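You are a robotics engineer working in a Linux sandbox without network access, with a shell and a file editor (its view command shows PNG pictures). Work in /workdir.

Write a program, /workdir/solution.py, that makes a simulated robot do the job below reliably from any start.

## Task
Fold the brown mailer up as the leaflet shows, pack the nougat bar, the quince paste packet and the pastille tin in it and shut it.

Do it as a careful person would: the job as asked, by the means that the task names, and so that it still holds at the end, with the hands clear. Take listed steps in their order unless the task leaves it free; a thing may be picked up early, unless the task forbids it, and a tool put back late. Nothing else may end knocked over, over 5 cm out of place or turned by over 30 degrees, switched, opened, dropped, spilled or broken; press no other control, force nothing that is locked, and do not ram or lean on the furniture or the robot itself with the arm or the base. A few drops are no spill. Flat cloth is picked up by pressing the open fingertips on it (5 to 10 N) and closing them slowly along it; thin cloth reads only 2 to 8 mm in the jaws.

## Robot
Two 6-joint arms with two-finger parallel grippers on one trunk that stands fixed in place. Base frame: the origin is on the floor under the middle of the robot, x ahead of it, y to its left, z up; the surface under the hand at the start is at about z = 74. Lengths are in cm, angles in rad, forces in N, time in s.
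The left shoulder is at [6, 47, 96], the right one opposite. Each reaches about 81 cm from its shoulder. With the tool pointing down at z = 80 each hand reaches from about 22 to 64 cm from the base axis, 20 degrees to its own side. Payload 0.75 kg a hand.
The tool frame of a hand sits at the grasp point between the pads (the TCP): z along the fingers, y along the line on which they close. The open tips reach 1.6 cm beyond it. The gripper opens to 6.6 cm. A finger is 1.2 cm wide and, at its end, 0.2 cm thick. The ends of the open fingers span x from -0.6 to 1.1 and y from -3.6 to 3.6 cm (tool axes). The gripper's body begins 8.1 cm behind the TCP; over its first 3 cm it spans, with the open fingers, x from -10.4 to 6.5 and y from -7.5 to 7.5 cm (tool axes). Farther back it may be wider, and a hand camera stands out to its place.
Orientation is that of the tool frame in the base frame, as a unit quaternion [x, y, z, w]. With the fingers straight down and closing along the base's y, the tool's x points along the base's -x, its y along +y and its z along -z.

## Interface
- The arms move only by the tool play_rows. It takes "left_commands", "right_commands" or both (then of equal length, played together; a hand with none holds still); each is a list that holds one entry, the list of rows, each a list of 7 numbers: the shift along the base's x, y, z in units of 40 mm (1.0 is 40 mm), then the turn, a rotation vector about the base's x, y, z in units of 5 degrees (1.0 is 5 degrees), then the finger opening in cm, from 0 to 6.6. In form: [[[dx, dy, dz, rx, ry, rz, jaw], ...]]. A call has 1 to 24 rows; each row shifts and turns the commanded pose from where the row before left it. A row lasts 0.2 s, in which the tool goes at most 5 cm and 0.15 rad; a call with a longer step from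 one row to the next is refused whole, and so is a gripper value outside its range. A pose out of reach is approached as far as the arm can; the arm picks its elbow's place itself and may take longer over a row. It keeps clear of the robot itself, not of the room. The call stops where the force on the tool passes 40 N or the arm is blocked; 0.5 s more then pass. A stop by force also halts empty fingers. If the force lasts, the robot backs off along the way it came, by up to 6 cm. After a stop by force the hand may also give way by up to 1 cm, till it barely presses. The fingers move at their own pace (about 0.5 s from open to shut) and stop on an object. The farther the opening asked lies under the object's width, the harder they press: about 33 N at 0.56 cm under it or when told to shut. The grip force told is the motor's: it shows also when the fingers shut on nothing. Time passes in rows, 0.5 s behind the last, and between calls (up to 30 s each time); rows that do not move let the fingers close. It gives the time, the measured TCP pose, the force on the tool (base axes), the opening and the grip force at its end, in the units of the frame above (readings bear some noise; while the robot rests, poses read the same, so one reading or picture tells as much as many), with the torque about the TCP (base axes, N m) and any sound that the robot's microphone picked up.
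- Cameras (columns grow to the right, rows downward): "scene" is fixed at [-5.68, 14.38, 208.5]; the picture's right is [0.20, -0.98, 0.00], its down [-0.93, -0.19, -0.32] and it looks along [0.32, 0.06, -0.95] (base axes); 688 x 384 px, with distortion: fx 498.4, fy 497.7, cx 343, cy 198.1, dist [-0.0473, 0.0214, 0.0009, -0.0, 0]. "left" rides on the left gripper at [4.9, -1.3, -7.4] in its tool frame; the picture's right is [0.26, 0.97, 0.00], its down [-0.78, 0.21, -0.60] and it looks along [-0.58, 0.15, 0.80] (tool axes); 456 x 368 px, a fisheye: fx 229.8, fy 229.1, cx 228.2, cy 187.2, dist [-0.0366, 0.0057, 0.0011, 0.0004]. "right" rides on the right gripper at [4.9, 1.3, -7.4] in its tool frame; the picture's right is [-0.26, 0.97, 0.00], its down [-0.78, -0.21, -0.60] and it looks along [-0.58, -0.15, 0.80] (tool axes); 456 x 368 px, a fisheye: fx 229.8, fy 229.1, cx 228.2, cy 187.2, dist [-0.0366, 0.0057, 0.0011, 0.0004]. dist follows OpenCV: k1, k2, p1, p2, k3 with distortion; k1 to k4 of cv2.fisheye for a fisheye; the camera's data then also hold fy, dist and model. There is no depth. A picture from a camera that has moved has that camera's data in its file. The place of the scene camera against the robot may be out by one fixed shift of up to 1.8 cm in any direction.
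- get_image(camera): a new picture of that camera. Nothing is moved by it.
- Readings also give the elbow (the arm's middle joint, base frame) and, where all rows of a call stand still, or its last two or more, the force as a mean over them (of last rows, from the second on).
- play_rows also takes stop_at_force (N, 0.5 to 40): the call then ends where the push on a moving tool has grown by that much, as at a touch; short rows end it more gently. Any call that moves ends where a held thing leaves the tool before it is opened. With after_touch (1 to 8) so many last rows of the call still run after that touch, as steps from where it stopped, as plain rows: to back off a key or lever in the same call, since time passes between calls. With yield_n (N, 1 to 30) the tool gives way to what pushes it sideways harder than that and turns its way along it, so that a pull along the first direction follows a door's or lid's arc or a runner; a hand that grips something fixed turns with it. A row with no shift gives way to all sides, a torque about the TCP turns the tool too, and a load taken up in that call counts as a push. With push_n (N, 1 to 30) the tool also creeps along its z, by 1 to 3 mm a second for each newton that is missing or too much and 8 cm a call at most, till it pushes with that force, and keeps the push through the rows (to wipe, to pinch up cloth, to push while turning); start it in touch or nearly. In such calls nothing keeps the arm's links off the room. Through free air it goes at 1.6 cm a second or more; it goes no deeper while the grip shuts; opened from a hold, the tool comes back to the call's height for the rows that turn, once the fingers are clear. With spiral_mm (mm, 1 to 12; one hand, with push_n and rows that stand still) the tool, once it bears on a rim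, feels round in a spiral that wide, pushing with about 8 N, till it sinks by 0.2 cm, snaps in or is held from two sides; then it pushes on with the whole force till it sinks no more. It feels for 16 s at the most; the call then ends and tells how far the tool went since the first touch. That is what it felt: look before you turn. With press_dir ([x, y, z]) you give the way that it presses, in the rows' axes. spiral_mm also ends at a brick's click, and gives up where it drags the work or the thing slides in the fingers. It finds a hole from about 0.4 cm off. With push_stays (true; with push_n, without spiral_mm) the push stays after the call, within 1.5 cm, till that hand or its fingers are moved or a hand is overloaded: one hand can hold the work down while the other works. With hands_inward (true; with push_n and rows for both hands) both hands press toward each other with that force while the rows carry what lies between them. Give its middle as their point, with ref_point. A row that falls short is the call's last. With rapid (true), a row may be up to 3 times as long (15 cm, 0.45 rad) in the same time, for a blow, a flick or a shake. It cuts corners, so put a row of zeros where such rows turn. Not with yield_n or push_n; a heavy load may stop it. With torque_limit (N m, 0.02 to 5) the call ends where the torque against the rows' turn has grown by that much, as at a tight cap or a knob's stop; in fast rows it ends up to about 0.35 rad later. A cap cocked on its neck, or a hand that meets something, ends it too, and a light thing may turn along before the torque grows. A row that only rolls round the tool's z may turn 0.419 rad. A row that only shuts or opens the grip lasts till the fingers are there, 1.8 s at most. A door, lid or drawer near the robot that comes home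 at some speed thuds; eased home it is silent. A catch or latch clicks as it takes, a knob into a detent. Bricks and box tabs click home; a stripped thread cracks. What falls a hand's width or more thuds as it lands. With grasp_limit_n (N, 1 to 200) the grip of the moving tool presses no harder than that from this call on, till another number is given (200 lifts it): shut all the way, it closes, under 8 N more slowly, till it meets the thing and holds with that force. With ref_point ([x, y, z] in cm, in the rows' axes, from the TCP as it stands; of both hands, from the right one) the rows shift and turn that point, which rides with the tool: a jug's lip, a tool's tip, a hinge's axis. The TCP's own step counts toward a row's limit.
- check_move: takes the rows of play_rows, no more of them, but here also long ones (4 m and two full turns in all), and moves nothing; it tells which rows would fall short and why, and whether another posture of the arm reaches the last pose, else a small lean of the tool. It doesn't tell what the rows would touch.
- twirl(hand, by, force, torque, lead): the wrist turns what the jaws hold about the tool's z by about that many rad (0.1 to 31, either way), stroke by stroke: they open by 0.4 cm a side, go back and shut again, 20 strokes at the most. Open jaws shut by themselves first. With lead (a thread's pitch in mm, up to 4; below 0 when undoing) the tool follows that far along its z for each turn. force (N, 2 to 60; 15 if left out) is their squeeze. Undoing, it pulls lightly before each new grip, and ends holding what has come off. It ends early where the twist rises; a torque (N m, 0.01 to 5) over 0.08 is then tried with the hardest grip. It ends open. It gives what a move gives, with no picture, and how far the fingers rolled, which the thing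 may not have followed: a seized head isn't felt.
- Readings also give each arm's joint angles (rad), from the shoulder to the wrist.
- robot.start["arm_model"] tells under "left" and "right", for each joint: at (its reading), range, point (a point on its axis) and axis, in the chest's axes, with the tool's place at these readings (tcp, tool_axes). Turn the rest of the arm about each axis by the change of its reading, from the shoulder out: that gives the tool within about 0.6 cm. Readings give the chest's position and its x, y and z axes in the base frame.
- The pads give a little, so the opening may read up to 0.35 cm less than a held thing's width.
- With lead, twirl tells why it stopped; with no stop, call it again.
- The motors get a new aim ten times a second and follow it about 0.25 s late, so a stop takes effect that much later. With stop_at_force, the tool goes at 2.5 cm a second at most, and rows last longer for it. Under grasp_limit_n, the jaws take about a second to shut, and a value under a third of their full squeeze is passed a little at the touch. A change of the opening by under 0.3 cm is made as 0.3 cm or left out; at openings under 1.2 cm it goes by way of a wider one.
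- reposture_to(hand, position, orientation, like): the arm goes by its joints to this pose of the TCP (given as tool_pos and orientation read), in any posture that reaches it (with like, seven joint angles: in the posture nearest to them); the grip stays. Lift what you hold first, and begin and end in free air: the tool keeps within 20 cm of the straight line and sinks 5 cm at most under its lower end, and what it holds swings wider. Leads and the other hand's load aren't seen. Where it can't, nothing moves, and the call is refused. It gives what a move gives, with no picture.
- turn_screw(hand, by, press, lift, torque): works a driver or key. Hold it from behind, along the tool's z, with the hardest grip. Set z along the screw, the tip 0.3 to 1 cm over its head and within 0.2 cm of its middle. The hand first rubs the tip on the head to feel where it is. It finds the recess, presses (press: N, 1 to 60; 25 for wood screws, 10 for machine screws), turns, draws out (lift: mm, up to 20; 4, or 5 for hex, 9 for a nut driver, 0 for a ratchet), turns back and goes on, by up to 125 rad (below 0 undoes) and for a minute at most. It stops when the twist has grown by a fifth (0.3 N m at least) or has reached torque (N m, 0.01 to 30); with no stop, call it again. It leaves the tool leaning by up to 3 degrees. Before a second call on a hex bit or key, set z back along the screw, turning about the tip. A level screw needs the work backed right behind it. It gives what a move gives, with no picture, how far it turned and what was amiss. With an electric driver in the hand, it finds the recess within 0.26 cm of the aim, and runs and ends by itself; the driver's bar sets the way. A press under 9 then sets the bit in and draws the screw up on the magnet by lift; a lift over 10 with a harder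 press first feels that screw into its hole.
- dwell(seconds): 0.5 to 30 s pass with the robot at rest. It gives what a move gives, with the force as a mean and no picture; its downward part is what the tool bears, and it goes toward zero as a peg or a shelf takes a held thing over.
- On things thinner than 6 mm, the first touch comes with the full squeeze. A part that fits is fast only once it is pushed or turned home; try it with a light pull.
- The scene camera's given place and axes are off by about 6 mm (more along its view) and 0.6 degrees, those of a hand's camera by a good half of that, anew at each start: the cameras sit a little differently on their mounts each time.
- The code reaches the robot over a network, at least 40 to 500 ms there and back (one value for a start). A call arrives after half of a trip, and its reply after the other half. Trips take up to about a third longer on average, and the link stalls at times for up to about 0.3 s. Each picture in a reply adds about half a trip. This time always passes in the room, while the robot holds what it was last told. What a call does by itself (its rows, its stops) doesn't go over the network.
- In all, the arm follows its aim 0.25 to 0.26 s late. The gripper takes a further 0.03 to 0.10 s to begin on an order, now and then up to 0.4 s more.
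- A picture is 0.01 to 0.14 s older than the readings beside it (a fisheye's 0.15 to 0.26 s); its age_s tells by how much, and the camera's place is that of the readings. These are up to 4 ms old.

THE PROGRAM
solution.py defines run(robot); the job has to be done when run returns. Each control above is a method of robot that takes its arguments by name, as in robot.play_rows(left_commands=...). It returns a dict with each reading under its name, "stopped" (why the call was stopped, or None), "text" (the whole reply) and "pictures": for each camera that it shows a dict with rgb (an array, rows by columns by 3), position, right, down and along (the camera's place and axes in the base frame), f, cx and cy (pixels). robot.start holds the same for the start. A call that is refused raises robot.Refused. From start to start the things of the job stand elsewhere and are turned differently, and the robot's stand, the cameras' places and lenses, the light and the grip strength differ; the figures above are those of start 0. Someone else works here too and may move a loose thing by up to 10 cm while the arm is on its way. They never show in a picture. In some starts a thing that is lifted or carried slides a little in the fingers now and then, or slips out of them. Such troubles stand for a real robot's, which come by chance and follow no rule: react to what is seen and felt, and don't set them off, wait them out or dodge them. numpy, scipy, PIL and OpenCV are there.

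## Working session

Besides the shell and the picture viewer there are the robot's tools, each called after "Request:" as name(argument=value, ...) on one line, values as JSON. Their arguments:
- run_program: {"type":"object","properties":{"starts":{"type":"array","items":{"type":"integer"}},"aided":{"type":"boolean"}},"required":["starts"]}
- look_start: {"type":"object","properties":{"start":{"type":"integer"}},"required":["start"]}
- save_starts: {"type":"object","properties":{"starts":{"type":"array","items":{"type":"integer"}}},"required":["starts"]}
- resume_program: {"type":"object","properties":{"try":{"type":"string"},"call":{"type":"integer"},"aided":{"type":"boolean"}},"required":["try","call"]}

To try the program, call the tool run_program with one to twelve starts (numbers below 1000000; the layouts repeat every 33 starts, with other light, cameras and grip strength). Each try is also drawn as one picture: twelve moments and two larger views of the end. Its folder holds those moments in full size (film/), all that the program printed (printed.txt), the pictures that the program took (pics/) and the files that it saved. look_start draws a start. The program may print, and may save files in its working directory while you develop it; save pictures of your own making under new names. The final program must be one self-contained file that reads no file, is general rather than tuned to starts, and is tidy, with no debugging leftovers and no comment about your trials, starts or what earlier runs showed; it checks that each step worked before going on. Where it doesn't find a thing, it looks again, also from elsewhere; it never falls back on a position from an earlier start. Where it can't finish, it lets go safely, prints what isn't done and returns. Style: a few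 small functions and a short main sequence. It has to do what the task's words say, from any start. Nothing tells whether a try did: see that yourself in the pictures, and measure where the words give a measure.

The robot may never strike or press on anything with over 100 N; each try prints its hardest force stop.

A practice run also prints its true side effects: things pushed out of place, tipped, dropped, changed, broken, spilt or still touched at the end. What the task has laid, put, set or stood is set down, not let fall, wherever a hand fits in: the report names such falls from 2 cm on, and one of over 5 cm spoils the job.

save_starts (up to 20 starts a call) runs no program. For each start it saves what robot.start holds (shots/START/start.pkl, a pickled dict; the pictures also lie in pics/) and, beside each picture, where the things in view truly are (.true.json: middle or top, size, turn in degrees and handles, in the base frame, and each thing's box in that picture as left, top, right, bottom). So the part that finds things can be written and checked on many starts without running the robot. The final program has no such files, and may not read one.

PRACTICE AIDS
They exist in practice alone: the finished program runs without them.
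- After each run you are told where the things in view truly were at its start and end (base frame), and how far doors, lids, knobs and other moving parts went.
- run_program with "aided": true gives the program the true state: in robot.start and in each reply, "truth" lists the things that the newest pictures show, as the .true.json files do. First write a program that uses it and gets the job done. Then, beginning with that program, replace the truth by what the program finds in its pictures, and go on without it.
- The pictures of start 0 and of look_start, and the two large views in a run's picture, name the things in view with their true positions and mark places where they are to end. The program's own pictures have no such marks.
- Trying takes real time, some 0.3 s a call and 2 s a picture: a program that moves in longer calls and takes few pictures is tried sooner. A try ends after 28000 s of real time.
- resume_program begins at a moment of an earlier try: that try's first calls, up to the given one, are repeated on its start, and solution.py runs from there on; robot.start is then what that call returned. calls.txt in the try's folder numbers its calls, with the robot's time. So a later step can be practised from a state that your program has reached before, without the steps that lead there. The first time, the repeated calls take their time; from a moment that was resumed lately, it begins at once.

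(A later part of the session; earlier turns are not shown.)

Request:
run_program(starts=[0,2,3,5,6,8,9,11,12,13,14,15], aided=true)

```text
start 0: the program ran to its end; ended at 459 s after 285 calls; force stops 6, the hardest at 47 N; side effects: none; picture: runs/041_start0/film.png
truly, at the start (base frame, cm): brown mailer middle [30.6, 9.8, 74.1], turned -79.0 degrees; nougat bar middle [44.0, 35.9, 74.8], turned -155.0 degrees; brown mailer inside top [31.0, 9.8, 74.3], turned -79.0 degrees; quince paste packet middle [44.6, -9.4, 74.8], turned -15.0 degrees; pastille tin middle [41.0, 47.5, 74.8], turned -3.0 degrees; brown mailer right outer wall middle [33.0, -2.6, 74.1], turned to -0.0 degrees (shut 90.0, open 0.0); brown mailer right front ear middle [24.2, -3.2, 74.1], turned to -0.0 degrees (shut 90.0, open 0.0); brown mailer front wall middle [21.9, 8.1, 74.1], turned to 0.0 degrees (shut 90.0, open 0.0); brown mailer right wall top middle [33.7, -6.1, 74.1], turned to 0.0 degrees (shut 90.0, open 0.0); brown mailer right back ear middle [41.4, 0.1, 74.1], turned to 0.0 degrees (shut 90.0, open 0.0); brown mailer right inner wall middle [34.3, -9.6, 74.1], turned to 0.0 degrees (shut 90.0, open 0.0); brown mailer back wall middle [39.4, 11.4, 74.1], turned to -0.0 degrees (shut 90.0, open 0.0); brown mailer left front ear middle [19.9, 19.4, 74.1], turned to -0.0 degrees (shut 90.0, open 0.0); brown mailer left outer wall middle [28.3, 22.1, 74.1], turned to -0.0 degrees (shut 90.0, open 0.0); brown mailer right lid wing middle [50.0, 2.7, 74.1], turned to 0.0 degrees (shut 90.0, open 0.0); brown mailer left back ear middle [37.1, 22.7, 74.1], turned to 0.0 degrees (shut 90.0, open 0.0)
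truly, at the end (base frame, cm): brown mailer middle [36.4, -1.0, 74.1], turned -98.0 degrees; nougat bar middle [44.0, 35.9, 74.8], turned -155.0 degrees; brown mailer inside top [36.8, -1.0, 74.3], turned -98.0 degrees; quince paste packet middle [48.9, -23.4, 74.8], turned -2.0 degrees; pastille tin middle [41.0, 47.5, 74.8], turned -3.0 degrees; brown mailer right inner wall middle [33.8, -20.4, 75.1], turned to 18.2 degrees (shut 90.0, open 0.0); brown mailer left inner wall middle [39.1, 18.4, 75.2], turned to 18.3 degrees (shut 90.0, open 0.0); brown mailer right wall top middle [34.3, -17.0, 74.2], turned to -1.0 degrees (shut 90.0, open 0.0); brown mailer right back ear middle [40.5, -10.8, 78.1], turned to 86.2 degrees (shut 90.0, open 0.0); brown mailer right front ear middle [27.4, -10.9, 77.0], turned to -36.3 degrees (shut 90.0, open 0.0); brown mailer right outer wall middle [34.7, -13.5, 74.2], turned to 0.1 degrees (shut 90.0, open 0.0); brown mailer left wall top middle [38.6, 15.1, 74.2], turned to 0.1 degrees (shut 90.0, open 0.0); brown mailer left front ear middle [30.3, 10.9, 77.0], turned to -38.3 degrees (shut 90.0, open 0.0); brown mailer left back ear middle [45.4, 9.4, 76.7], turned to 0.0 degrees (shut 90.0, open 0.0); brown mailer left outer wall middle [38.1, 11.5, 74.2], turned to 0.0 degrees (shut 90.0, open 0.0); brown mailer right lid wing middle [49.6, -13.5, 80.8], turned to 2.3 degrees (shut 90.0, open 0.0)
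truly, parts that move: brown mailer right outer wall turns from 90 (shut) to 0 (open) degrees: -0 at the start, -0.1 to 0.8 on the way, 0.1 at the end; brown mailer right front ear turns from 90 (shut) to 0 (open) degrees: -0 at the start, -70.6 to 0.1 on the way, -36.3 at the end; brown mailer front wall turns from 90 (shut) to 0 (open) degrees: 0 at the start, 0 to 158.7 on the way, 80.9 at the end; brown mailer right wall top turns from 90 (shut) to 0 (open) degrees: 0 at the start, -1.1 to 0.4 on the way, -1 at the end; brown mailer right back ear turns from 90 (shut) to 0 (open) degrees: 0 at the start, -0.1 to 165.3 on the way, 86.2 at the end; brown mailer right inner wall turns from 90 (shut) to 0 (open) degrees: 0 at the start, 0 to 46.7 on the way, 18.2 at the end; brown mailer back wall turns from 90 (shut) to 0 (open) degrees: -0 at the start, -0.1 to 133.7 on the way, 54.9 at the end; brown mailer left front ear turns from 90 (shut) to 0 (open) degrees: -0 at the start, -70.6 to 0.2 on the way, -38.3 at the end

start 2: the program ran to its end; ended at 235 s after 168 calls; force stops 1, the hardest at 40 N; side effects: treat box right side is still touched; picture: runs/041_start2/film.png
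truly, at the start (base frame, cm): brown mailer middle [30.7, 9.2, 74.1], turned -84.0 degrees; nougat bar middle [34.6, 50.5, 74.8], turned -110.0 degrees; brown mailer inside top [31.1, 9.2, 74.3], turned -84.0 degrees; quince paste packet middle [29.5, -19.5, 74.8], turned 104.0 degrees; pastille tin middle [45.3, 51.6, 74.8], turned 9.0 degrees; brown mailer front wall middle [21.9, 8.3, 74.1], turned to 0.0 degrees (shut 90.0, open 0.0); brown mailer right outer wall middle [31.9, -3.3, 74.1], turned to -0.0 degrees (shut 90.0, open 0.0); brown mailer right front ear middle [23.1, -3.1, 74.1], turned to -0.0 degrees (shut 90.0, open 0.0); brown mailer right wall top middle [32.3, -6.9, 74.1], turned to 0.0 degrees (shut 90.0, open 0.0); brown mailer back wall middle [39.6, 10.1, 74.1], turned to -0.0 degrees (shut 90.0, open 0.0); brown mailer right back ear middle [40.6, -1.4, 74.1], turned to 0.0 degrees (shut 90.0, open 0.0); brown mailer right inner wall middle [32.7, -10.4, 74.1], turned to 0.0 degrees (shut 90.0, open 0.0); brown mailer left front ear middle [20.8, 19.8, 74.1], turned to -0.0 degrees (shut 90.0, open 0.0); brown mailer left outer wall middle [29.4, 21.7, 74.1], turned to -0.0 degrees (shut 90.0, open 0.0); brown mailer left back ear middle [38.3, 21.5, 74.1], turned to 0.0 degrees (shut 90.0, open 0.0); brown mailer left wall top middle [29.1, 25.3, 74.1], turned to 0.0 degrees (shut 90.0, open 0.0)
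truly, at the end (base frame, cm): nougat bar middle [34.6, 50.5, 74.8], turned -110.0 degrees; quince paste packet middle [47.1, -23.1, 74.8], turned -1.0 degrees; pastille tin middle [45.3, 51.6, 74.8], turned 9.0 degrees; leaflet middle [68.2, 43.5, 87.3], turned -90.0 degrees
truly, parts that move: brown mailer front wall turns from 90 (shut) to 0 (open) degrees: 0 at the start, 0 to 0.3 on the way, 0.3 at the end; brown mailer right outer wall turns from 90 (shut) to 0 (open) degrees: -0 at the start, -0.1 to 0.6 on the way, 0.1 at the end; brown mailer right front ear turns from 90 (shut) to 0 (open) degrees: -0 at the start, -0 to -0 on the way, 0 at the end; brown mailer right wall top turns from 90 (shut) to 0 (open) degrees: 0 at the start, -0.3 to 0.9 on the way, 0.1 at the end; brown mailer back wall turns from 90 (shut) to 0 (open) degrees: -0 at the start, -0.1 to 1.5 on the way, 1.5 at the end; brown mailer right back ear turns from 90 (shut) to 0 (open) degrees: 0 at the start, 0 to 0.1 on the way, 0.1 at the end; brown mailer right inner wall turns from 90 (shut) to 0 (open) degrees: 0 at the start, -0.1 to 44.4 on the way, 17 at the end; brown mailer left front ear turns from 90 (shut) to 0 (open) degrees: -0 at the start, -0 to 0.3 on the way, 0.3 at the end

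start 3: the program ran to its end; ended at 305 s after 206 calls; force stops 4, the hardest at 47 N; side effects: none; picture: runs/041_start3/film.png
truly, at the start (base frame, cm): brown mailer middle [27.5, 10.9, 74.1], turned -89.0 degrees; nougat bar middle [30.6, 43.1, 74.8], turned -17.0 degrees; brown mailer inside top [27.9, 10.9, 74.3], turned -89.0 degrees; quince paste packet middle [32.4, -21.1, 74.8], turned 86.0 degrees; pastille tin middle [31.7, 55.2, 74.8], turned 125.0 degrees; brown mailer right outer wall middle [27.7, -1.7, 74.1], turned to -0.0 degrees (shut 90.0, open 0.0); brown mailer right wall top middle [27.7, -5.3, 74.1], turned to 0.0 degrees (shut 90.0, open 0.0); brown mailer right back ear middle [36.4, -0.5, 74.1], turned to 0.0 degrees (shut 90.0, open 0.0); brown mailer right front ear middle [18.9, -0.7, 74.1], turned to -0.0 degrees (shut 90.0, open 0.0); brown mailer right inner wall middle [27.8, -8.8, 74.1], turned to 0.0 degrees (shut 90.0, open 0.0); brown mailer back wall middle [36.4, 11.0, 74.1], turned to -0.0 degrees (shut 90.0, open 0.0); brown mailer front wall middle [18.6, 10.7, 74.1], turned to 0.0 degrees (shut 90.0, open 0.0); brown mailer left inner wall middle [27.2, 30.6, 74.1], turned to 0.0 degrees (shut 90.0, open 0.0); brown mailer right lid wing middle [45.3, 0.5, 74.1], turned to 0.0 degrees (shut 90.0, open 0.0); brown mailer lid middle [45.1, 11.1, 74.1], turned to -0.0 degrees (shut 90.0, open 0.0); brown mailer left wall top middle [27.2, 27.1, 74.1], turned to 0.0 degrees (shut 90.0, open 0.0)
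truly, at the end (base frame, cm): brown mailer middle [36.3, -0.6, 74.2], turned -96.0 degrees; nougat bar middle [30.6, 43.1, 74.8], turned -17.0 degrees; brown mailer inside top [36.7, -0.7, 74.3], turned -96.0 degrees; quince paste packet middle [48.4, -23.4, 74.8], turned 1.0 degrees; pastille tin middle [31.7, 55.2, 74.8], turned 125.0 degrees; brown mailer right inner wall middle [34.3, -20.1, 75.1], turned to 17.4 degrees (shut 90.0, open 0.0); brown mailer left inner wall middle [38.3, 18.8, 75.1], turned to 17.4 degrees (shut 90.0, open 0.0); brown mailer right wall top middle [34.7, -16.7, 74.2], turned to -0.5 degrees (shut 90.0, open 0.0); brown mailer left wall top middle [38.0, 15.5, 74.2], turned to 0.0 degrees (shut 90.0, open 0.0); brown mailer right outer wall middle [35.0, -13.2, 74.2], turned to 0.2 degrees (shut 90.0, open 0.0); brown mailer left outer wall middle [37.6, 11.9, 74.2], turned to 0.1 degrees (shut 90.0, open 0.0); brown mailer right front ear middle [26.5, -11.2, 74.9], turned to -0.3 degrees (shut 90.0, open 0.0); brown mailer left front ear middle [28.9, 11.7, 74.9], turned to -0.1 degrees (shut 90.0, open 0.0); brown mailer right back ear middle [43.9, -13.0, 74.2], turned to 0.1 degrees (shut 90.0, open 0.0); brown mailer left back ear middle [46.2, 9.9, 74.2], turned to 0.9 degrees (shut 90.0, open 0.0); brown mailer right lid wing middle [52.8, -12.9, 74.8], turned to 16.2 degrees (shut 90.0, open 0.0)
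truly, parts that move: brown mailer right outer wall turns from 90 (shut) to 0 (open) degrees: -0 at the start, -0.1 to 0.3 on the way, 0.2 at the end; brown mailer right wall top turns from 90 (shut) to 0 (open) degrees: 0 at the start, -0.5 to 0.2 on the way, -0.5 at the end; brown mailer right back ear turns from 90 (shut) to 0 (open) degrees: 0 at the start, 0 to 0.1 on the way, 0.1 at the end; brown mailer right front ear turns from 90 (shut) to 0 (open) degrees: -0 at the start, -0.3 to -0 on the way, -0.3 at the end; brown mailer right inner wall turns from 90 (shut) to 0 (open) degrees: 0 at the start, 0 to 45.4 on the way, 17.4 at the end; brown mailer back wall turns from 90 (shut) to 0 (open) degrees: -0 at the start, -0 to 0.8 on the way, 0 at the end; brown mailer front wall turns from 90 (shut) to 0 (open) degrees: 0 at the start, 0 to 41.2 on the way, 14.5 at the end; brown mailer left inner wall turns from 90 (shut) to 0 (open) degrees: 0 at the start, 0 to 45.3 on the way, 17.4 at the end

start 5: the program ran to its end; ended at 342 s after 248 calls; force stops 4, the hardest at 49 N; side effects: none; picture: runs/041_start5/film.png
truly, at the start (base frame, cm): brown mailer middle [27.2, 13.0, 74.1], turned -120.0 degrees; nougat bar middle [39.8, 40.5, 74.8], turned -30.0 degrees; brown mailer inside top [27.6, 12.8, 74.3], turned -120.0 degrees; quince paste packet middle [31.6, -19.3, 74.8], turned -135.0 degrees; pastille tin middle [36.6, 57.2, 74.8], turned -84.0 degrees; brown mailer right back ear middle [29.0, -1.3, 74.1], turned to 0.0 degrees (shut 90.0, open 0.0); brown mailer right outer wall middle [20.9, 2.1, 74.1], turned to -0.0 degrees (shut 90.0, open 0.0); brown mailer back wall middle [34.9, 8.5, 74.1], turned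 to -0.0 degrees (shut 90.0, open 0.0); brown mailer right wall top middle [19.1, -1.0, 74.1], turned to 0.0 degrees (shut 90.0, open 0.0); brown mailer right lid wing middle [37.2, -5.0, 74.1], turned to 0.0 degrees (shut 90.0, open 0.0); brown mailer right inner wall middle [17.3, -4.0, 74.1], turned to 0.0 degrees (shut 90.0, open 0.0); brown mailer lid middle [42.5, 4.2, 74.1], turned to -0.0 degrees (shut 90.0, open 0.0); brown mailer right front ear middle [13.9, 7.4, 74.1], turned to -0.0 degrees (shut 90.0, open 0.0); brown mailer front wall middle [19.5, 17.5, 74.1], turned to 0.0 degrees (shut 90.0, open 0.0); brown mailer tuck flap middle [49.7, 0.0, 74.1], turned to -0.0 degrees (shut 90.0, open 0.0); brown mailer left back ear middle [40.6, 18.6, 74.1], turned to 0.0 degrees (shut 90.0, open 0.0)
truly, at the end (base frame, cm): brown mailer middle [36.0, -2.1, 74.6], turned -98.0 degrees; nougat bar middle [39.8, 40.5, 74.8], turned -30.0 degrees; brown mailer inside top [36.4, -2.1, 74.8], turned -98.0 degrees; pastille tin middle [36.6, 57.2, 74.8], turned -84.0 degrees; brown mailer right inner wall middle [33.3, -21.5, 75.1], turned to 14.1 degrees (shut 90.0, open 0.0); brown mailer left inner wall middle [38.6, 17.4, 75.0], turned to 14.9 degrees (shut 90.0, open 0.0); brown mailer right wall top middle [33.8, -18.1, 74.3], turned to 0.2 degrees (shut 90.0, open 0.0); brown mailer left wall top middle [38.2, 14.0, 74.4], turned to 0.8 degrees (shut 90.0, open 0.0); brown mailer left outer wall middle [37.7, 10.4, 74.6], turned to -5.6 degrees (shut 90.0, open 0.0); brown mailer right outer wall middle [34.3, -14.5, 74.4], turned to 0.8 degrees (shut 90.0, open 0.0); brown mailer left back ear middle [46.2, 8.2, 75.5], turned to 0.1 degrees (shut 90.0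, open 0.0); brown mailer left front ear middle [29.0, 10.5, 75.7], turned to 0.7 degrees (shut 90.0, open 0.0); brown mailer right front ear middle [25.9, -12.3, 75.2], turned to 0.5 degrees (shut 90.0, open 0.0); brown mailer right back ear middle [43.1, -14.6, 75.0], turned to 0.3 degrees (shut 90.0, open 0.0); brown mailer left lid wing middle [54.8, 6.1, 76.7], turned to 1.2 degrees (shut 90.0, open 0.0); brown mailer right lid wing middle [51.9, -14.9, 76.7], turned to 14.4 degrees (shut 90.0, open 0.0)
truly, parts that move: brown mailer right back ear turns from 90 (shut) to 0 (open) degrees: 0 at the start, -0.1 to 0.6 on the way, 0.3 at the end; brown mailer right outer wall turns from 90 (shut) to 0 (open) degrees: -0 at the start, -6.4 to 3.7 on the way, 0.8 at the end; brown mailer back wall turns from 90 (shut) to 0 (open) degrees: -0 at the start, -1.8 to 17 on the way, 5.6 at the end; brown mailer right wall top turns from 90 (shut) to 0 (open) degrees: 0 at the start, -1.2 to 5.3 on the way, 0.2 at the end; brown mailer right lid wing turns from 90 (shut) to 0 (open) degrees: 0 at the start, 0 to 37.7 on the way, 14.4 at the end; brown mailer right inner wall turns from 90 (shut) to 0 (open) degrees: 0 at the start, 0 to 44.1 on the way, 14.1 at the end; brown mailer lid turns from 90 (shut) to 0 (open) degrees: -0 at the start, -1.7 to -0 on the way, -0.5 at the end; brown mailer right front ear turns from 90 (shut) to 0 (open) degrees: -0 at the start, -0.2 to 1.6 on the way, 0.5 at the end

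start 6: the program ran to its end; ended at 468 s after 299 calls; force stops 2, the hardest at 40 N; side effects: none; picture: runs/041_start6/film.png
truly, at the start (base frame, cm): brown mailer middle [34.0, 12.4, 74.1], turned -94.0 degrees; nougat bar middle [26.1, 46.5, 74.8], turned 12.0 degrees; brown mailer inside top [34.4, 12.4, 74.3], turned -94.0 degrees; quince paste packet middle [24.4, -17.4, 74.8], turned -137.0 degrees; pastille tin middle [40.6, 44.3, 74.8], turned 46.0 degrees; brown mailer right outer wall middle [33.2, -0.1, 74.1], turned to -0.0 degrees (shut 90.0, open 0.0); brown mailer right front ear middle [24.5, 1.5, 74.1], turned to -0.0 degrees (shut 90.0, open 0.0); brown mailer right wall top middle [33.0, -3.7, 74.1], turned to 0.0 degrees (shut 90.0, open 0.0); brown mailer right inner wall middle [32.7, -7.2, 74.1], turned to 0.0 degrees (shut 90.0, open 0.0); brown mailer front wall middle [25.1, 13.0, 74.1], turned to 0.0 degrees (shut 90.0, open 0.0); brown mailer right back ear middle [42.0, 0.4, 74.1], turned to 0.0 degrees (shut 90.0, open 0.0); brown mailer back wall middle [42.9, 11.9, 74.1], turned to -0.0 degrees (shut 90.0, open 0.0); brown mailer left inner wall middle [35.3, 32.1, 74.1], turned to 0.0 degrees (shut 90.0, open 0.0); brown mailer right lid wing middle [51.0, 0.7, 74.1], turned to 0.0 degrees (shut 90.0, open 0.0); brown mailer left front ear middle [26.0, 24.5, 74.1], turned to -0.0 degrees (shut 90.0, open 0.0); brown mailer left outer wall middle [34.8, 25.0, 74.1], turned to -0.0 degrees (shut 90.0, open 0.0)
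truly, at the end (base frame, cm): brown mailer middle [38.0, -6.2, 74.1], turned -112.0 degrees; nougat bar middle [26.1, 46.5, 74.8], turned 12.0 degrees; brown mailer inside top [38.4, -6.3, 74.3], turned -112.0 degrees; quince paste packet middle [48.8, -20.4, 74.8], turned 45.0 degrees; pastille tin middle [40.6, 44.3, 74.8], turned 46.0 degrees; brown mailer right inner wall middle [30.7, -24.3, 75.2], turned to 17.2 degrees (shut 90.0, open 0.0); brown mailer left inner wall middle [45.4, 11.9, 75.1], turned to 17.5 degrees (shut 90.0, open 0.0); brown mailer right wall top middle [31.9, -21.2, 74.2], turned to 1.0 degrees (shut 90.0, open 0.0); brown mailer right front ear middle [27.5, -14.3, 77.1], turned to -11.4 degrees (shut 90.0, open 0.0); brown mailer left front ear middle [36.0, 7.0, 77.1], turned to -11.4 degrees (shut 90.0, open 0.0); brown mailer right back ear middle [39.8, -19.3, 77.1], turned to 2.6 degrees (shut 90.0, open 0.0); brown mailer left wall top middle [44.1, 8.8, 74.2], turned to 0.1 degrees (shut 90.0, open 0.0); brown mailer right lid wing middle [45.6, -20.7, 83.1], turned to 2.2 degrees (shut 90.0, open 0.0); brown mailer left back ear middle [48.5, 2.0, 77.1], turned to -1.2 degrees (shut 90.0, open 0.0); brown mailer left lid wing middle [53.6, -1.0, 83.1], turned to 1.1 degrees (shut 90.0, open 0.0); brown mailer right outer wall middle [33.3, -17.9, 74.2], turned to 0.0 degrees (shut 90.0, open 0.0)
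truly, parts that move: brown mailer right outer wall turns from 90 (shut) to 0 (open) degrees: -0 at the start, -1.7 to 0.5 on the way, 0 at the end; brown mailer right front ear turns from 90 (shut) to 0 (open) degrees: -0 at the start, -27.5 to -0 on the way, -11.4 at the end; brown mailer right wall top turns from 90 (shut) to 0 (open) degrees: 0 at the start, -0.5 to 1.2 on the way, 1 at the end; brown mailer right inner wall turns from 90 (shut) to 0 (open) degrees: 0 at the start, 0 to 43.9 on the way, 17.2 at the end; brown mailer front wall turns from 90 (shut) to 0 (open) degrees: 0 at the start, 0 to 146.2 on the way, 78.2 at the end; brown mailer right back ear turns from 90 (shut) to 0 (open) degrees: 0 at the start, -2.5 to 20.8 on the way, 2.6 at the end; brown mailer back wall turns from 90 (shut) to 0 (open) degrees: -0 at the start, -0.4 to 136.1 on the way, 71.5 at the end; brown mailer left inner wall turns from 90 (shut) to 0 (open) degrees: 0 at the start, 0 to 45.5 on the way, 17.5 at the end

start 8: the program ran to its end; ended at 299 s after 184 calls; force stops 3, the hardest at 42 N; side effects: none; picture: runs/041_start8/film.png
truly, at the start (base frame, cm): brown mailer middle [25.5, 13.0, 74.1], turned -78.0 degrees; nougat bar middle [27.1, 49.9, 74.8], turned 117.0 degrees; brown mailer inside top [25.9, 13.1, 74.3], turned -78.0 degrees; quince paste packet middle [44.4, -8.5, 74.8], turned 132.0 degrees; pastille tin middle [35.3, 42.8, 74.8], turned -88.0 degrees; brown mailer right outer wall middle [28.0, 0.6, 74.1], turned to -0.0 degrees (shut 90.0, open 0.0); brown mailer right wall top middle [28.7, -2.9, 74.1], turned to 0.0 degrees (shut 90.0, open 0.0); brown mailer right back ear middle [36.4, 3.5, 74.1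], turned to 0.0 degrees (shut 90.0, open 0.0); brown mailer right inner wall middle [29.4, -6.3, 74.1], turned to 0.0 degrees (shut 90.0, open 0.0); brown mailer right front ear middle [19.2, -0.1, 74.1], turned to -0.0 degrees (shut 90.0, open 0.0); brown mailer back wall middle [34.2, 14.8, 74.1], turned to -0.0 degrees (shut 90.0, open 0.0); brown mailer front wall middle [16.8, 11.2, 74.1], turned to 0.0 degrees (shut 90.0, open 0.0); brown mailer right lid wing middle [44.9, 6.2, 74.1], turned to 0.0 degrees (shut 90.0, open 0.0); brown mailer lid middle [42.8, 16.5, 74.1], turned to -0.0 degrees (shut 90.0, open 0.0); brown mailer left back ear middle [31.7, 26.0, 74.1], turned to 0.0 degrees (shut 90.0, open 0.0); brown mailer left outer wall middle [22.9, 25.3, 74.1], turned to -0.0 degrees (shut 90.0, open 0.0)
truly, at the end (base frame, cm): brown mailer middle [36.0, -0.2, 74.2], turned -95.0 degrees; nougat bar middle [27.1, 49.9, 74.8], turned 117.0 degrees; brown mailer inside top [36.4, -0.2, 74.3], turned -95.0 degrees; quince paste packet middle [48.8, -23.0, 74.8], turned -179.0 degrees; pastille tin middle [35.3, 42.8, 74.8], turned -88.0 degrees; brown mailer right inner wall middle [34.2, -19.7, 75.0], turned to 16.0 degrees (shut 90.0, open 0.0); brown mailer left inner wall middle [37.7, 19.2, 75.2], turned to 19.2 degrees (shut 90.0, open 0.0); brown mailer right wall top middle [34.5, -16.3, 74.2], turned to -0.7 degrees (shut 90.0, open 0.0); brown mailer left wall top middle [37.4, 15.9, 74.2], turned to 0.0 degrees (shut 90.0, open 0.0); brown mailer right outer wall middle [34.8, -12.8, 74.2], turned to 0.1 degrees (shut 90.0, open 0.0); brown mailer left outer wall middle [37.1, 12.3, 74.2], turned to 0.1 degrees (shut 90.0, open 0.0);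 brown mailer right front ear middle [26.3, -10.9, 74.9], turned to -0.4 degrees (shut 90.0, open 0.0); brown mailer left front ear middle [28.3, 12.0, 74.9], turned to -0.1 degrees (shut 90.0, open 0.0); brown mailer right back ear middle [43.7, -12.4, 74.2], turned to 0.4 degrees (shut 90.0, open 0.0); brown mailer left back ear middle [45.7, 10.5, 74.2], turned to 0.6 degrees (shut 90.0, open 0.0); brown mailer right lid wing middle [52.6, -12.2, 74.8], turned to 16.2 degrees (shut 90.0, open 0.0)
truly, parts that move: brown mailer right outer wall turns from 90 (shut) to 0 (open) degrees: -0 at the start, -0.1 to 0.1 on the way, 0.1 at the end; brown mailer right wall top turns from 90 (shut) to 0 (open) degrees: 0 at the start, -0.7 to 0.3 on the way, -0.7 at the end; brown mailer right back ear turns from 90 (shut) to 0 (open) degrees: 0 at the start, 0 to 0.4 on the way, 0.4 at the end; brown mailer right inner wall turns from 90 (shut) to 0 (open) degrees: 0 at the start, 0 to 44.5 on the way, 16 at the end; brown mailer right front ear turns from 90 (shut) to 0 (open) degrees: -0 at the start, -0.4 to -0 on the way, -0.4 at the end; brown mailer back wall turns from 90 (shut) to 0 (open) degrees: -0 at the start, -0.6 to 1.5 on the way, -0 at the end; brown mailer front wall turns from 90 (shut) to 0 (open) degrees: 0 at the start, 0 to 41.3 on the way, 14.7 at the end; brown mailer right lid wing turns from 90 (shut) to 0 (open) degrees: 0 at the start, 0 to 40.8 on the way, 16.2 at the end

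start 9: the program ran to its end; ended at 383 s after 265 calls; force stops 1, the hardest at 40 N; side effects: none; picture: runs/041_start9/film.png
truly, at the start (base frame, cm): brown mailer middle [24.7, 17.3, 74.1], turned -89.0 degrees; nougat bar middle [44.5, 47.6, 74.8], turned 109.0 degrees; brown mailer inside top [25.1, 17.3, 74.3], turned -89.0 degrees; quince paste packet middle [46.2, -20.4, 74.8], turned -150.0 degrees; pastille tin middle [49.4, 35.3, 74.8], turned 175.0 degrees; brown mailer right outer wall middle [24.8, 4.7, 74.1], turned to -0.0 degrees (shut 90.0, open 0.0); brown mailer right wall top middle [24.9, 1.2, 74.1], turned to 0.0 degrees (shut 90.0, open 0.0); brown mailer right back ear middle [33.6, 5.9, 74.1], turned to 0.0 degrees (shut 90.0, open 0.0); brown mailer right inner wall middle [24.9, -2.4, 74.1], turned to 0.0 degrees (shut 90.0, open 0.0); brown mailer right front ear middle [16.0, 5.7, 74.1], turned to -0.0 degrees (shut 90.0, open 0.0); brown mailer right lid wing middle [42.4, 6.9, 74.1], turned to 0.0 degrees (shut 90.0, open 0.0); brown mailer back wall middle [33.6, 17.4, 74.1], turned to -0.0 degrees (shut 90.0, open 0.0); brown mailer front wall middle [15.8, 17.2, 74.1], turned to -0.0 degrees (shut 90.0, open 0.0); brown mailer lid middle [42.3, 17.6, 74.1], turned to -0.0 degrees (shut 90.0, open 0.0); brown mailer left back ear middle [33.3, 28.9, 74.1], turned to 0.0 degrees (shut 90.0, open 0.0); brown mailer tuck flap middle [50.7, 17.7, 74.1], turned to -0.0 degrees (shut 90.0, open 0.0)
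truly, at the end (base frame, cm): brown mailer middle [38.3, -6.4, 74.1], turned -112.0 degrees; nougat bar middle [44.5, 47.6, 74.8], turned 109.0 degrees; brown mailer inside top [38.7, -6.5, 74.3], turned -112.0 degrees; quince paste packet middle [46.5, -22.4, 74.8], turned -143.0 degrees; pastille tin middle [49.4, 35.3, 74.8], turned 175.0 degrees; brown mailer right inner wall middle [31.1, -24.5, 75.2], turned to 17.1 degrees (shut 90.0, open 0.0); brown mailer left inner wall middle [45.6, 11.8, 75.2], turned to 19.2 degrees (shut 90.0, open 0.0); brown mailer left front ear middle [36.3, 6.8, 77.1], turned to -10.5 degrees (shut 90.0, open 0.0); brown mailer right wall top middle [32.3, -21.4, 74.2], turned to 1.1 degrees (shut 90.0, open 0.0); brown mailer left wall top middle [44.4, 8.7, 74.2], turned to 0.1 degrees (shut 90.0, open 0.0); brown mailer right front ear middle [27.8, -14.5, 77.1], turned to -10.5 degrees (shut 90.0, open 0.0); brown mailer right back ear middle [40.2, -19.5, 77.1], turned to 3.4 degrees (shut 90.0, open 0.0); brown mailer left back ear middle [48.9, 1.8, 77.1], turned to 0.2 degrees (shut 90.0, open 0.0); brown mailer right lid wing middle [46.1, -20.9, 83.2], turned to 2.2 degrees (shut 90.0, open 0.0); brown mailer right outer wall middle [33.7, -18.1, 74.2], turned to 0.0 degrees (shut 90.0, open 0.0); brown mailer left outer wall middle [43.0, 5.3, 74.2], turned to 0.0 degrees (shut 90.0, open 0.0)
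truly, parts that move: brown mailer right outer wall turns from 90 (shut) to 0 (open) degrees: -0 at the start, -1.2 to 0.5 on the way, 0 at the end; brown mailer right wall top turns from 90 (shut) to 0 (open) degrees: 0 at the start, -0.5 to 1.2 on the way, 1.1 at the end; brown mailer right back ear turns from 90 (shut) to 0 (open) degrees: 0 at the start, 0 to 16.8 on the way, 3.4 at the end; brown mailer right inner wall turns from 90 (shut) to 0 (open) degrees: 0 at the start, 0 to 44.2 on the way, 17.1 at the end; brown mailer right front ear turns from 90 (shut) to 0 (open) degrees: -0 at the start, -27.5 to -0 on the way, -10.5 at the end; brown mailer right lid wing turns from 90 (shut) to 0 (open) degrees: 0 at the start, -7.8 to 37.7 on the way, 2.2 at the end; brown mailer back wall turns from 90 (shut) to 0 (open) degrees: -0 at the start, -0.4 to 132.1 on the way, 69.5 at the end; brown mailer front wall turns from 90 (shut) to 0 (open) degrees: -0 at the start, -0 to 146.2 on the way, 77.2 at the end

start 11: the program ran to its end; ended at 343 s after 272 calls; force stops 7, the hardest at 43 N; side effects: none; picture: runs/041_start11/film.png
truly, at the start (base frame, cm): brown mailer middle [30.4, 11.7, 74.1], turned -84.0 degrees; nougat bar middle [25.1, 45.6, 74.8], turned 41.0 degrees; brown mailer inside top [30.8, 11.7, 74.3], turned -84.0 degrees; quince paste packet middle [42.0, -17.4, 74.8], turned -169.0 degrees; pastille tin middle [41.0, 38.5, 74.8], turned 26.0 degrees; brown mailer right outer wall middle [31.7, -0.9, 74.1], turned to -0.0 degrees (shut 90.0, open 0.0); brown mailer right wall top middle [32.0, -4.4, 74.1], turned to 0.0 degrees (shut 90.0, open 0.0); brown mailer right front ear middle [22.8, -0.6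, 74.1], turned to -0.0 degrees (shut 90.0, open 0.0); brown mailer right inner wall middle [32.4, -7.9, 74.1], turned to 0.0 degrees (shut 90.0, open 0.0); brown mailer right back ear middle [40.3, 1.1, 74.1], turned to 0.0 degrees (shut 90.0, open 0.0); brown mailer front wall middle [21.6, 10.8, 74.1], turned to 0.0 degrees (shut 90.0, open 0.0); brown mailer back wall middle [39.3, 12.5, 74.1], turned to -0.0 degrees (shut 90.0, open 0.0); brown mailer right lid wing middle [49.0, 2.8, 74.1], turned to 0.0 degrees (shut 90.0, open 0.0); brown mailer lid middle [48.0, 13.4, 74.1], turned to -0.0 degrees (shut 90.0, open 0.0); brown mailer left inner wall middle [28.5, 31.3, 74.1], turned to 0.0 degrees (shut 90.0, open 0.0); brown mailer left front ear middle [20.6, 22.3, 74.1], turned to -0.0 degrees (shut 90.0, open 0.0)
truly, at the end (base frame, cm): brown mailer middle [36.0, -0.6, 74.2], turned -95.0 degrees; nougat bar middle [25.1, 45.6, 74.8], turned 41.0 degrees; brown mailer inside top [36.4, -0.6, 74.3], turned -95.0 degrees; quince paste packet middle [47.7, -23.1, 74.8], turned -180.0 degrees; pastille tin middle [41.0, 38.5, 74.8], turned 26.0 degrees; brown mailer right inner wall middle [34.2, -20.1, 75.1], turned to 17.4 degrees (shut 90.0, open 0.0); brown mailer left inner wall middle [37.8, 18.9, 75.1], turned to 16.8 degrees (shut 90.0, open 0.0); brown mailer right wall top middle [34.5, -16.7, 74.2], turned to -0.6 degrees (shut 90.0, open 0.0); brown mailer left wall top middle [37.5, 15.5, 74.2], turned to -0.1 degrees (shut 90.0, open 0.0); brown mailer right outer wall middle [34.8, -13.1, 74.2], turned to 0.1 degrees (shut 90.0, open 0.0); brown mailer left outer wall middle [37.1, 12.0, 74.2], turned to 0.0 degrees (shut 90.0, open 0.0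); brown mailer right front ear middle [26.3, -11.2, 74.9], turned to -0.4 degrees (shut 90.0, open 0.0); brown mailer left front ear middle [28.4, 11.7, 74.9], turned to -0.1 degrees (shut 90.0, open 0.0); brown mailer right back ear middle [43.7, -12.8, 74.2], turned to 0.8 degrees (shut 90.0, open 0.0); brown mailer left back ear middle [45.8, 10.1, 74.2], turned to 0.5 degrees (shut 90.0, open 0.0); brown mailer right lid wing middle [52.6, -12.6, 74.8], turned to 15.7 degrees (shut 90.0, open 0.0)
truly, parts that move: brown mailer right outer wall turns from 90 (shut) to 0 (open) degrees: -0 at the start, -0.1 to 0.1 on the way, 0.1 at the end; brown mailer right wall top turns from 90 (shut) to 0 (open) degrees: 0 at the start, -0.6 to 0.2 on the way, -0.6 at the end; brown mailer right front ear turns from 90 (shut) to 0 (open) degrees: -0 at the start, -0.4 to -0 on the way, -0.4 at the end; brown mailer right inner wall turns from 90 (shut) to 0 (open) degrees: 0 at the start, 0 to 45.3 on the way, 17.4 at the end; brown mailer right back ear turns from 90 (shut) to 0 (open) degrees: 0 at the start, 0 to 0.8 on the way, 0.8 at the end; brown mailer front wall turns from 90 (shut) to 0 (open) degrees: 0 at the start, 0 to 41.6 on the way, 14.4 at the end; brown mailer back wall turns from 90 (shut) to 0 (open) degrees: -0 at the start, -0 to 0.9 on the way, 0 at the end; brown mailer right lid wing turns from 90 (shut) to 0 (open) degrees: 0 at the start, 0 to 40.4 on the way, 15.7 at the end

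start 12: the program ran to its end; ended at 246 s after 163 calls; force stops 1, the hardest at 43 N; side effects: treat box on the floor; picture: runs/041_start12/film.png
truly, at the start (base frame, cm): brown mailer middle [28.5, 10.8, 74.1], turned -101.0 degrees; nougat bar middle [31.1, 48.4, 74.8], turned -54.0 degrees; brown mailer inside top [28.9, 10.8, 74.3], turned -101.0 degrees; quince paste packet middle [45.0, -14.2, 74.8], turned -43.0 degrees; pastille tin middle [48.0, 38.3, 74.8], turned -113.0 degrees; brown mailer right outer wall middle [26.1, -1.5, 74.1], turned to -0.0 degrees (shut 90.0, open 0.0); brown mailer right back ear middle [35.0, -2.1, 74.1], turned to 0.0 degrees (shut 90.0, open 0.0); brown mailer back wall middle [37.3, 9.2, 74.1], turned to -0.0 degrees (shut 90.0, open 0.0); brown mailer right wall top middle [25.5, -5.1, 74.1], turned to 0.0 degrees (shut 90.0, open 0.0); brown mailer right front ear middle [17.7, 1.2, 74.1], turned to -0.0 degrees (shut 90.0, open 0.0); brown mailer front wall middle [19.8, 12.5, 74.1], turned to 0.0 degrees (shut 90.0, open 0.0); brown mailer right inner wall middle [24.8, -8.5, 74.1], turned to 0.0 degrees (shut 90.0, open 0.0); brown mailer right lid wing middle [43.9, -2.9, 74.1], turned to 0.0 degrees (shut 90.0, open 0.0); brown mailer lid middle [45.8, 7.5, 74.1], turned to -0.0 degrees (shut 90.0, open 0.0); brown mailer left outer wall middle [30.9, 23.2, 74.1], turned to -0.0 degrees (shut 90.0, open 0.0); brown mailer left back ear middle [39.3, 20.5, 74.1], turned to 0.0 degrees (shut 90.0, open 0.0)
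truly, at the end (base frame, cm): brown mailer middle [21.1, -78.6, 0.6], turned 108.0 degrees; nougat bar middle [31.1, 48.4, 74.8], turned -54.0 degrees; brown mailer inside top [21.5, -78.5, 0.4], turned 108.0 degrees; quince paste packet middle [48.2, -22.9, 74.8], turned 1.0 degrees; pastille tin middle [48.0, 38.3, 74.8], turned -113.0 degrees; leaflet middle [65.9, 45.2, 87.3], turned -97.0 degrees
truly, parts that move: brown mailer right outer wall turns from 90 (shut) to 0 (open) degrees: -0 at the start, -0 to 0.1 on the way, 0.1 at the end; brown mailer right back ear turns from 90 (shut) to 0 (open) degrees: 0 at the start, 0 to 0.2 on the way, 0.2 at the end; brown mailer back wall turns from 90 (shut) to 0 (open) degrees: -0 at the start, -0.1 to 1.9 on the way, 1.9 at the end; brown mailer right wall top turns from 90 (shut) to 0 (open) degrees: 0 at the start, -0.2 to 0.4 on the way, 0.2 at the end; brown mailer right front ear turns from 90 (shut) to 0 (open) degrees: -0 at the start, -0 to 1.1 on the way, 1.1 at the end; brown mailer front wall turns from 90 (shut) to 0 (open) degrees: 0 at the start, 0 to 0.1 on the way, 0.1 at the end; brown mailer right inner wall turns from 90 (shut) to 0 (open) degrees: 0 at the start, 0 to 45.5 on the way, 17.9 at the end; brown mailer right lid wing turns from 90 (shut) to 0 (open) degrees: 0 at the start, 0 to 39.4 on the way, 15.8 at the end

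start 13: the program ran to its end; ended at 267 s after 194 calls; force stops 4, the hardest at 48 N; side effects: none; picture: runs/041_start13/film.png
truly, at the start (base frame, cm): brown mailer middle [28.9, 10.9, 74.1], turned -103.0 degrees; nougat bar middle [47.5, 36.9, 74.8], turned 97.0 degrees; brown mailer inside top [29.3, 10.8, 74.3], turned -103.0 degrees; quince paste packet middle [34.2, -18.3, 74.8], turned 140.0 degrees; pastille tin middle [27.9, 53.3, 74.8], turned 154.0 degrees; brown mailer right outer wall middle [26.1, -1.3, 74.1], turned to -0.0 degrees (shut 90.0, open 0.0); brown mailer right wall top middle [25.2, -4.8, 74.1], turned to 0.0 degrees (shut 90.0, open 0.0); brown mailer right back ear middle [34.8, -2.3, 74.1], turned to 0.0 degrees (shut 90.0, open 0.0); brown mailer right inner wall middle [24.4, -8.2, 74.1], turned to 0.0 degrees (shut 90.0, open 0.0); brown mailer right front ear middle [17.8, 1.8, 74.1], turned to -0.0 degrees (shut 90.0, open 0.0); brown mailer back wall middle [37.6, 8.9, 74.1], turned to -0.0 degrees (shut 90.0, open 0.0); brown mailer front wall middle [20.3, 13.0, 74.1], turned to 0.0 degrees (shut 90.0, open 0.0); brown mailer right lid wing middle [43.7, -3.4, 74.1], turned to 0.0 degrees (shut 90.0, open 0.0); brown mailer lid middle [46.1, 6.9, 74.1], turned to -0.0 degrees (shut 90.0, open 0.0); brown mailer left back ear middle [40.1, 20.1, 74.1], turned to 0.0 degrees (shut 90.0, open 0.0); brown mailer left outer wall middle [31.8, 23.2, 74.1], turned to -0.0 degrees (shut 90.0, open 0.0)
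truly, at the end (base frame, cm): brown mailer middle [35.7, -0.3, 74.2], turned -96.0 degrees; nougat bar middle [47.5, 36.9, 74.8], turned 97.0 degrees; brown mailer inside top [36.1, -0.3, 74.3], turned -96.0 degrees; quince paste packet middle [47.3, -22.5, 74.8], turned 0.0 degrees; pastille tin middle [27.9, 53.3, 74.8], turned 154.0 degrees; brown mailer right inner wall middle [33.6, -19.8, 74.9], turned to 13.8 degrees (shut 90.0, open 0.0); brown mailer left inner wall middle [37.9, 19.2, 75.1], turned to 16.9 degrees (shut 90.0, open 0.0); brown mailer right wall top middle [33.9, -16.4, 74.2], turned to -0.8 degrees (shut 90.0, open 0.0); brown mailer left wall top middle [37.5, 15.8, 74.2], turned to -0.1 degrees (shut 90.0, open 0.0); brown mailer right outer wall middle [34.3, -12.8, 74.2], turned to 0.1 degrees (shut 90.0, open 0.0); brown mailer left outer wall middle [37.1, 12.2, 74.2], turned to 0.0 degrees (shut 90.0, open 0.0); brown mailer right front ear middle [25.8, -10.8, 74.9], turned to -0.4 degrees (shut 90.0, open 0.0); brown mailer left front ear middle [28.4, 12.1, 74.9], turned to -0.1 degrees (shut 90.0, open 0.0); brown mailer right back ear middle [43.2, -12.7, 74.2], turned to 0.6 degrees (shut 90.0, open 0.0); brown mailer left back ear middle [45.7, 10.2, 74.2], turned to 0.7 degrees (shut 90.0, open 0.0); brown mailer right lid wing middle [52.1, -12.7, 74.8], turned to 14.9 degrees (shut 90.0, open 0.0)
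truly, parts that move: brown mailer right outer wall turns from 90 (shut) to 0 (open) degrees: -0 at the start, -0 to 0.9 on the way, 0.1 at the end; brown mailer right wall top turns from 90 (shut) to 0 (open) degrees: 0 at the start, -0.8 to 0.6 on the way, -0.8 at the end; brown mailer right back ear turns from 90 (shut) to 0 (open) degrees: 0 at the start, 0 to 0.6 on the way, 0.6 at the end; brown mailer right inner wall turns from 90 (shut) to 0 (open) degrees: 0 at the start, 0 to 39.6 on the way, 13.8 at the end; brown mailer right front ear turns from 90 (shut) to 0 (open) degrees: -0 at the start, -0.4 to -0 on the way, -0.4 at the end; brown mailer back wall turns from 90 (shut) to 0 (open) degrees: -0 at the start, -0.6 to 1.8 on the way, -0 at the end; brown mailer front wall turns from 90 (shut) to 0 (open) degrees: 0 at the start, 0 to 41.4 on the way, 14.5 at the end; brown mailer right lid wing turns from 90 (shut) to 0 (open) degrees: 0 at the start, 0 to 41 on the way, 14.9 at the end

start 14: the program ran to its end; ended at 230 s after 135 calls; force stops 1, the hardest at 47 N; side effects: treat box on the floor; picture: runs/041_start14/film.png
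truly, at the start (base frame, cm): brown mailer middle [31.2, 9.8, 74.1], turned -99.0 degrees; nougat bar middle [45.6, 36.7, 74.8], turned 0.0 degrees; brown mailer inside top [31.6, 9.8, 74.3], turned -99.0 degrees; quince paste packet middle [34.3, -18.4, 74.8], turned -174.0 degrees; pastille tin middle [33.8, 41.4, 74.8], turned -171.0 degrees; brown mailer right outer wall middle [29.2, -2.6, 74.1], turned to -0.0 degrees (shut 90.0, open 0.0); brown mailer right wall top middle [28.7, -6.2, 74.1], turned to 0.0 degrees (shut 90.0, open 0.0); brown mailer right inner wall middle [28.1, -9.7, 74.1], turned to 0.0 degrees (shut 90.0, open 0.0); brown mailer right back ear middle [38.1, -2.9, 74.1], turned to 0.0 degrees (shut 90.0, open 0.0); brown mailer right front ear middle [20.8, -0.2, 74.1], turned to -0.0 degrees (shut 90.0, open 0.0); brown mailer back wall middle [40.0, 8.4, 74.1], turned to -0.0 degrees (shut 90.0, open 0.0); brown mailer front wall middle [22.4, 11.2, 74.1], turned to 0.0 degrees (shut 90.0, open 0.0); brown mailer right lid wing middle [47.0, -3.4, 74.1], turned to 0.0 degrees (shut 90.0, open 0.0); brown mailer lid middle [48.6, 7.0, 74.1], turned to -0.0 degrees (shut 90.0, open 0.0); brown mailer left outer wall middle [33.2, 22.3, 74.1], turned to -0.0 degrees (shut 90.0, open 0.0); brown mailer left back ear middle [41.7, 19.8, 74.1], turned to 0.0 degrees (shut 90.0, open 0.0)
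truly, at the end (base frame, cm): nougat bar middle [45.6, 36.7, 74.8], turned 0.0 degrees; quince paste packet middle [48.7, -22.5, 74.8], turned 0.0 degrees; pastille tin middle [33.8, 41.4, 74.8], turned -171.0 degrees; leaflet middle [67.0, 43.1, 87.3], turned -96.0 degrees
truly, parts that move: brown mailer right outer wall turns from 90 (shut) to 0 (open) degrees: -0 at the start, -0 to 0.1 on the way, 0 at the end; brown mailer right wall top turns from 90 (shut) to 0 (open) degrees: 0 at the start, -1.4 to 0.3 on the way, 0.1 at the end; brown mailer right inner wall turns from 90 (shut) to 0 (open) degrees: 0 at the start, 0 to 45.2 on the way, 17.5 at the end; brown mailer right back ear turns from 90 (shut) to 0 (open) degrees: 0 at the start, 0 to 0.1 on the way, 0.1 at the end; brown mailer right front ear turns from 90 (shut) to 0 (open) degrees: -0 at the start, -0 to 0.1 on the way, 0.1 at the end; brown mailer back wall turns from 90 (shut) to 0 (open) degrees: -0 at the start, -0.1 to 2 on the way, 2 at the end; brown mailer front wall turns from 90 (shut) to 0 (open) degrees: 0 at the start, 0 to 0 on the way, 0 at the end; brown mailer right lid wing turns from 90 (shut) to 0 (open) degrees: 0 at the start, 0 to 38.1 on the way, 11.6 at the end

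start 15: the program ran to its end; ended at 394 s after 260 calls; force stops 5, the hardest at 45 N; side effects: none; picture: runs/041_start15/film.png
truly, at the start (base frame, cm): brown mailer middle [24.4, 22.3, 74.1], turned -77.0 degrees; nougat bar middle [31.3, 44.1, 74.8], turned -113.0 degrees; brown mailer inside top [24.8, 22.3, 74.3], turned -77.0 degrees; quince paste packet middle [24.7, -19.1, 74.8], turned -62.0 degrees; pastille tin middle [45.0, 39.9, 74.8], turned -48.0 degrees; brown mailer right inner wall middle [28.8, 3.0, 74.1], turned to 0.0 degrees (shut 90.0, open 0.0); brown mailer right wall top middle [28.0, 6.5, 74.1], turned to 0.0 degrees (shut 90.0, open 0.0); brown mailer right outer wall middle [27.2, 10.0, 74.1], turned to -0.0 degrees (shut 90.0, open 0.0); brown mailer left back ear middle [30.4, 35.4, 74.1], turned to 0.0 degrees (shut 90.0, open 0.0); brown mailer left wall top middle [20.8, 38.0, 74.1], turned to 0.0 degrees (shut 90.0, open 0.0); brown mailer left outer wall middle [21.6, 34.5, 74.1], turned to -0.0 degrees (shut 90.0, open 0.0); brown mailer left inner wall middle [20.0, 41.5, 74.1], turned to 0.0 degrees (shut 90.0, open 0.0); brown mailer right front ear middle [18.4, 9.1, 74.1], turned to -0.0 degrees (shut 90.0, open 0.0); brown mailer right back ear middle [35.5, 13.0, 74.1], turned to 0.0 degrees (shut 90.0, open 0.0); brown mailer left lid wing middle [39.2, 36.5, 74.1], turned to 0.0 degrees (shut 90.0, open 0.0); brown mailer back wall middle [33.1, 24.3, 74.1], turned to -0.0 degrees (shut 90.0, open 0.0)
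truly, at the end (base frame, cm): brown mailer middle [36.4, 0.8, 74.1], turned -101.0 degrees; nougat bar middle [31.8, 44.1, 74.8], turned -108.0 degrees; brown mailer inside top [36.8, 0.7, 74.3], turned -101.0 degrees; quince paste packet middle [47.7, -23.8, 74.8], turned -180.0 degrees; pastille tin middle [45.0, 39.9, 74.8], turned -48.0 degrees; brown mailer right inner wall middle [32.6, -18.4, 75.1], turned to 17.3 degrees (shut 90.0, open 0.0); brown mailer left inner wall middle [40.2, 20.0, 75.2], turned to 18.2 degrees (shut 90.0, open 0.0); brown mailer right wall top middle [33.3, -15.1, 74.2], turned to -0.6 degrees (shut 90.0, open 0.0); brown mailer right back ear middle [39.4, -9.0, 78.1], turned to 88.7 degrees (shut 90.0, open 0.0); brown mailer left wall top middle [39.6, 16.7, 74.2], turned to 0.1 degrees (shut 90.0, open 0.0); brown mailer right front ear middle [26.8, -8.4, 77.0], turned to -39.6 degrees (shut 90.0, open 0.0); brown mailer right outer wall middle [34.0, -11.6, 74.2], turned to 0.1 degrees (shut 90.0, open 0.0); brown mailer left front ear middle [31.1, 13.0, 77.0], turned to -37.7 degrees (shut 90.0, open 0.0); brown mailer left back ear middle [45.6, 10.7, 76.9], turned to -1.1 degrees (shut 90.0, open 0.0); brown mailer left outer wall middle [38.9, 13.2, 74.2], turned to 0.0 degrees (shut 90.0, open 0.0); brown mailer right lid wing middle [47.8, -12.3, 82.0], turned to 2.2 degrees (shut 90.0, open 0.0)
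truly, parts that move: brown mailer right inner wall turns from 90 (shut) to 0 (open) degrees: 0 at the start, 0 to 45.4 on the way, 17.3 at the end; brown mailer right wall top turns from 90 (shut) to 0 (open) degrees: 0 at the start, -0.7 to 0.2 on the way, -0.6 at the end; brown mailer right outer wall turns from 90 (shut) to 0 (open) degrees: -0 at the start, -0 to 0.2 on the way, 0.1 at the end; brown mailer left back ear turns from 90 (shut) to 0 (open) degrees: 0 at the start, -1.1 to 1 on the way, -1.1 at the end; brown mailer left wall top turns from 90 (shut) to 0 (open) degrees: 0 at the start, -0.1 to 0.3 on the way, 0.1 at the end; brown mailer left outer wall turns from 90 (shut) to 0 (open) degrees: -0 at the start, -0.1 to 0.4 on the way, 0 at the end; brown mailer left inner wall turns from 90 (shut) to 0 (open) degrees: 0 at the start, 0 to 45 on the way, 18.2 at the end; brown mailer right front ear turns from 90 (shut) to 0 (open) degrees: -0 at the start, -70.3 to -0 on the way, -39.6 at the end
```

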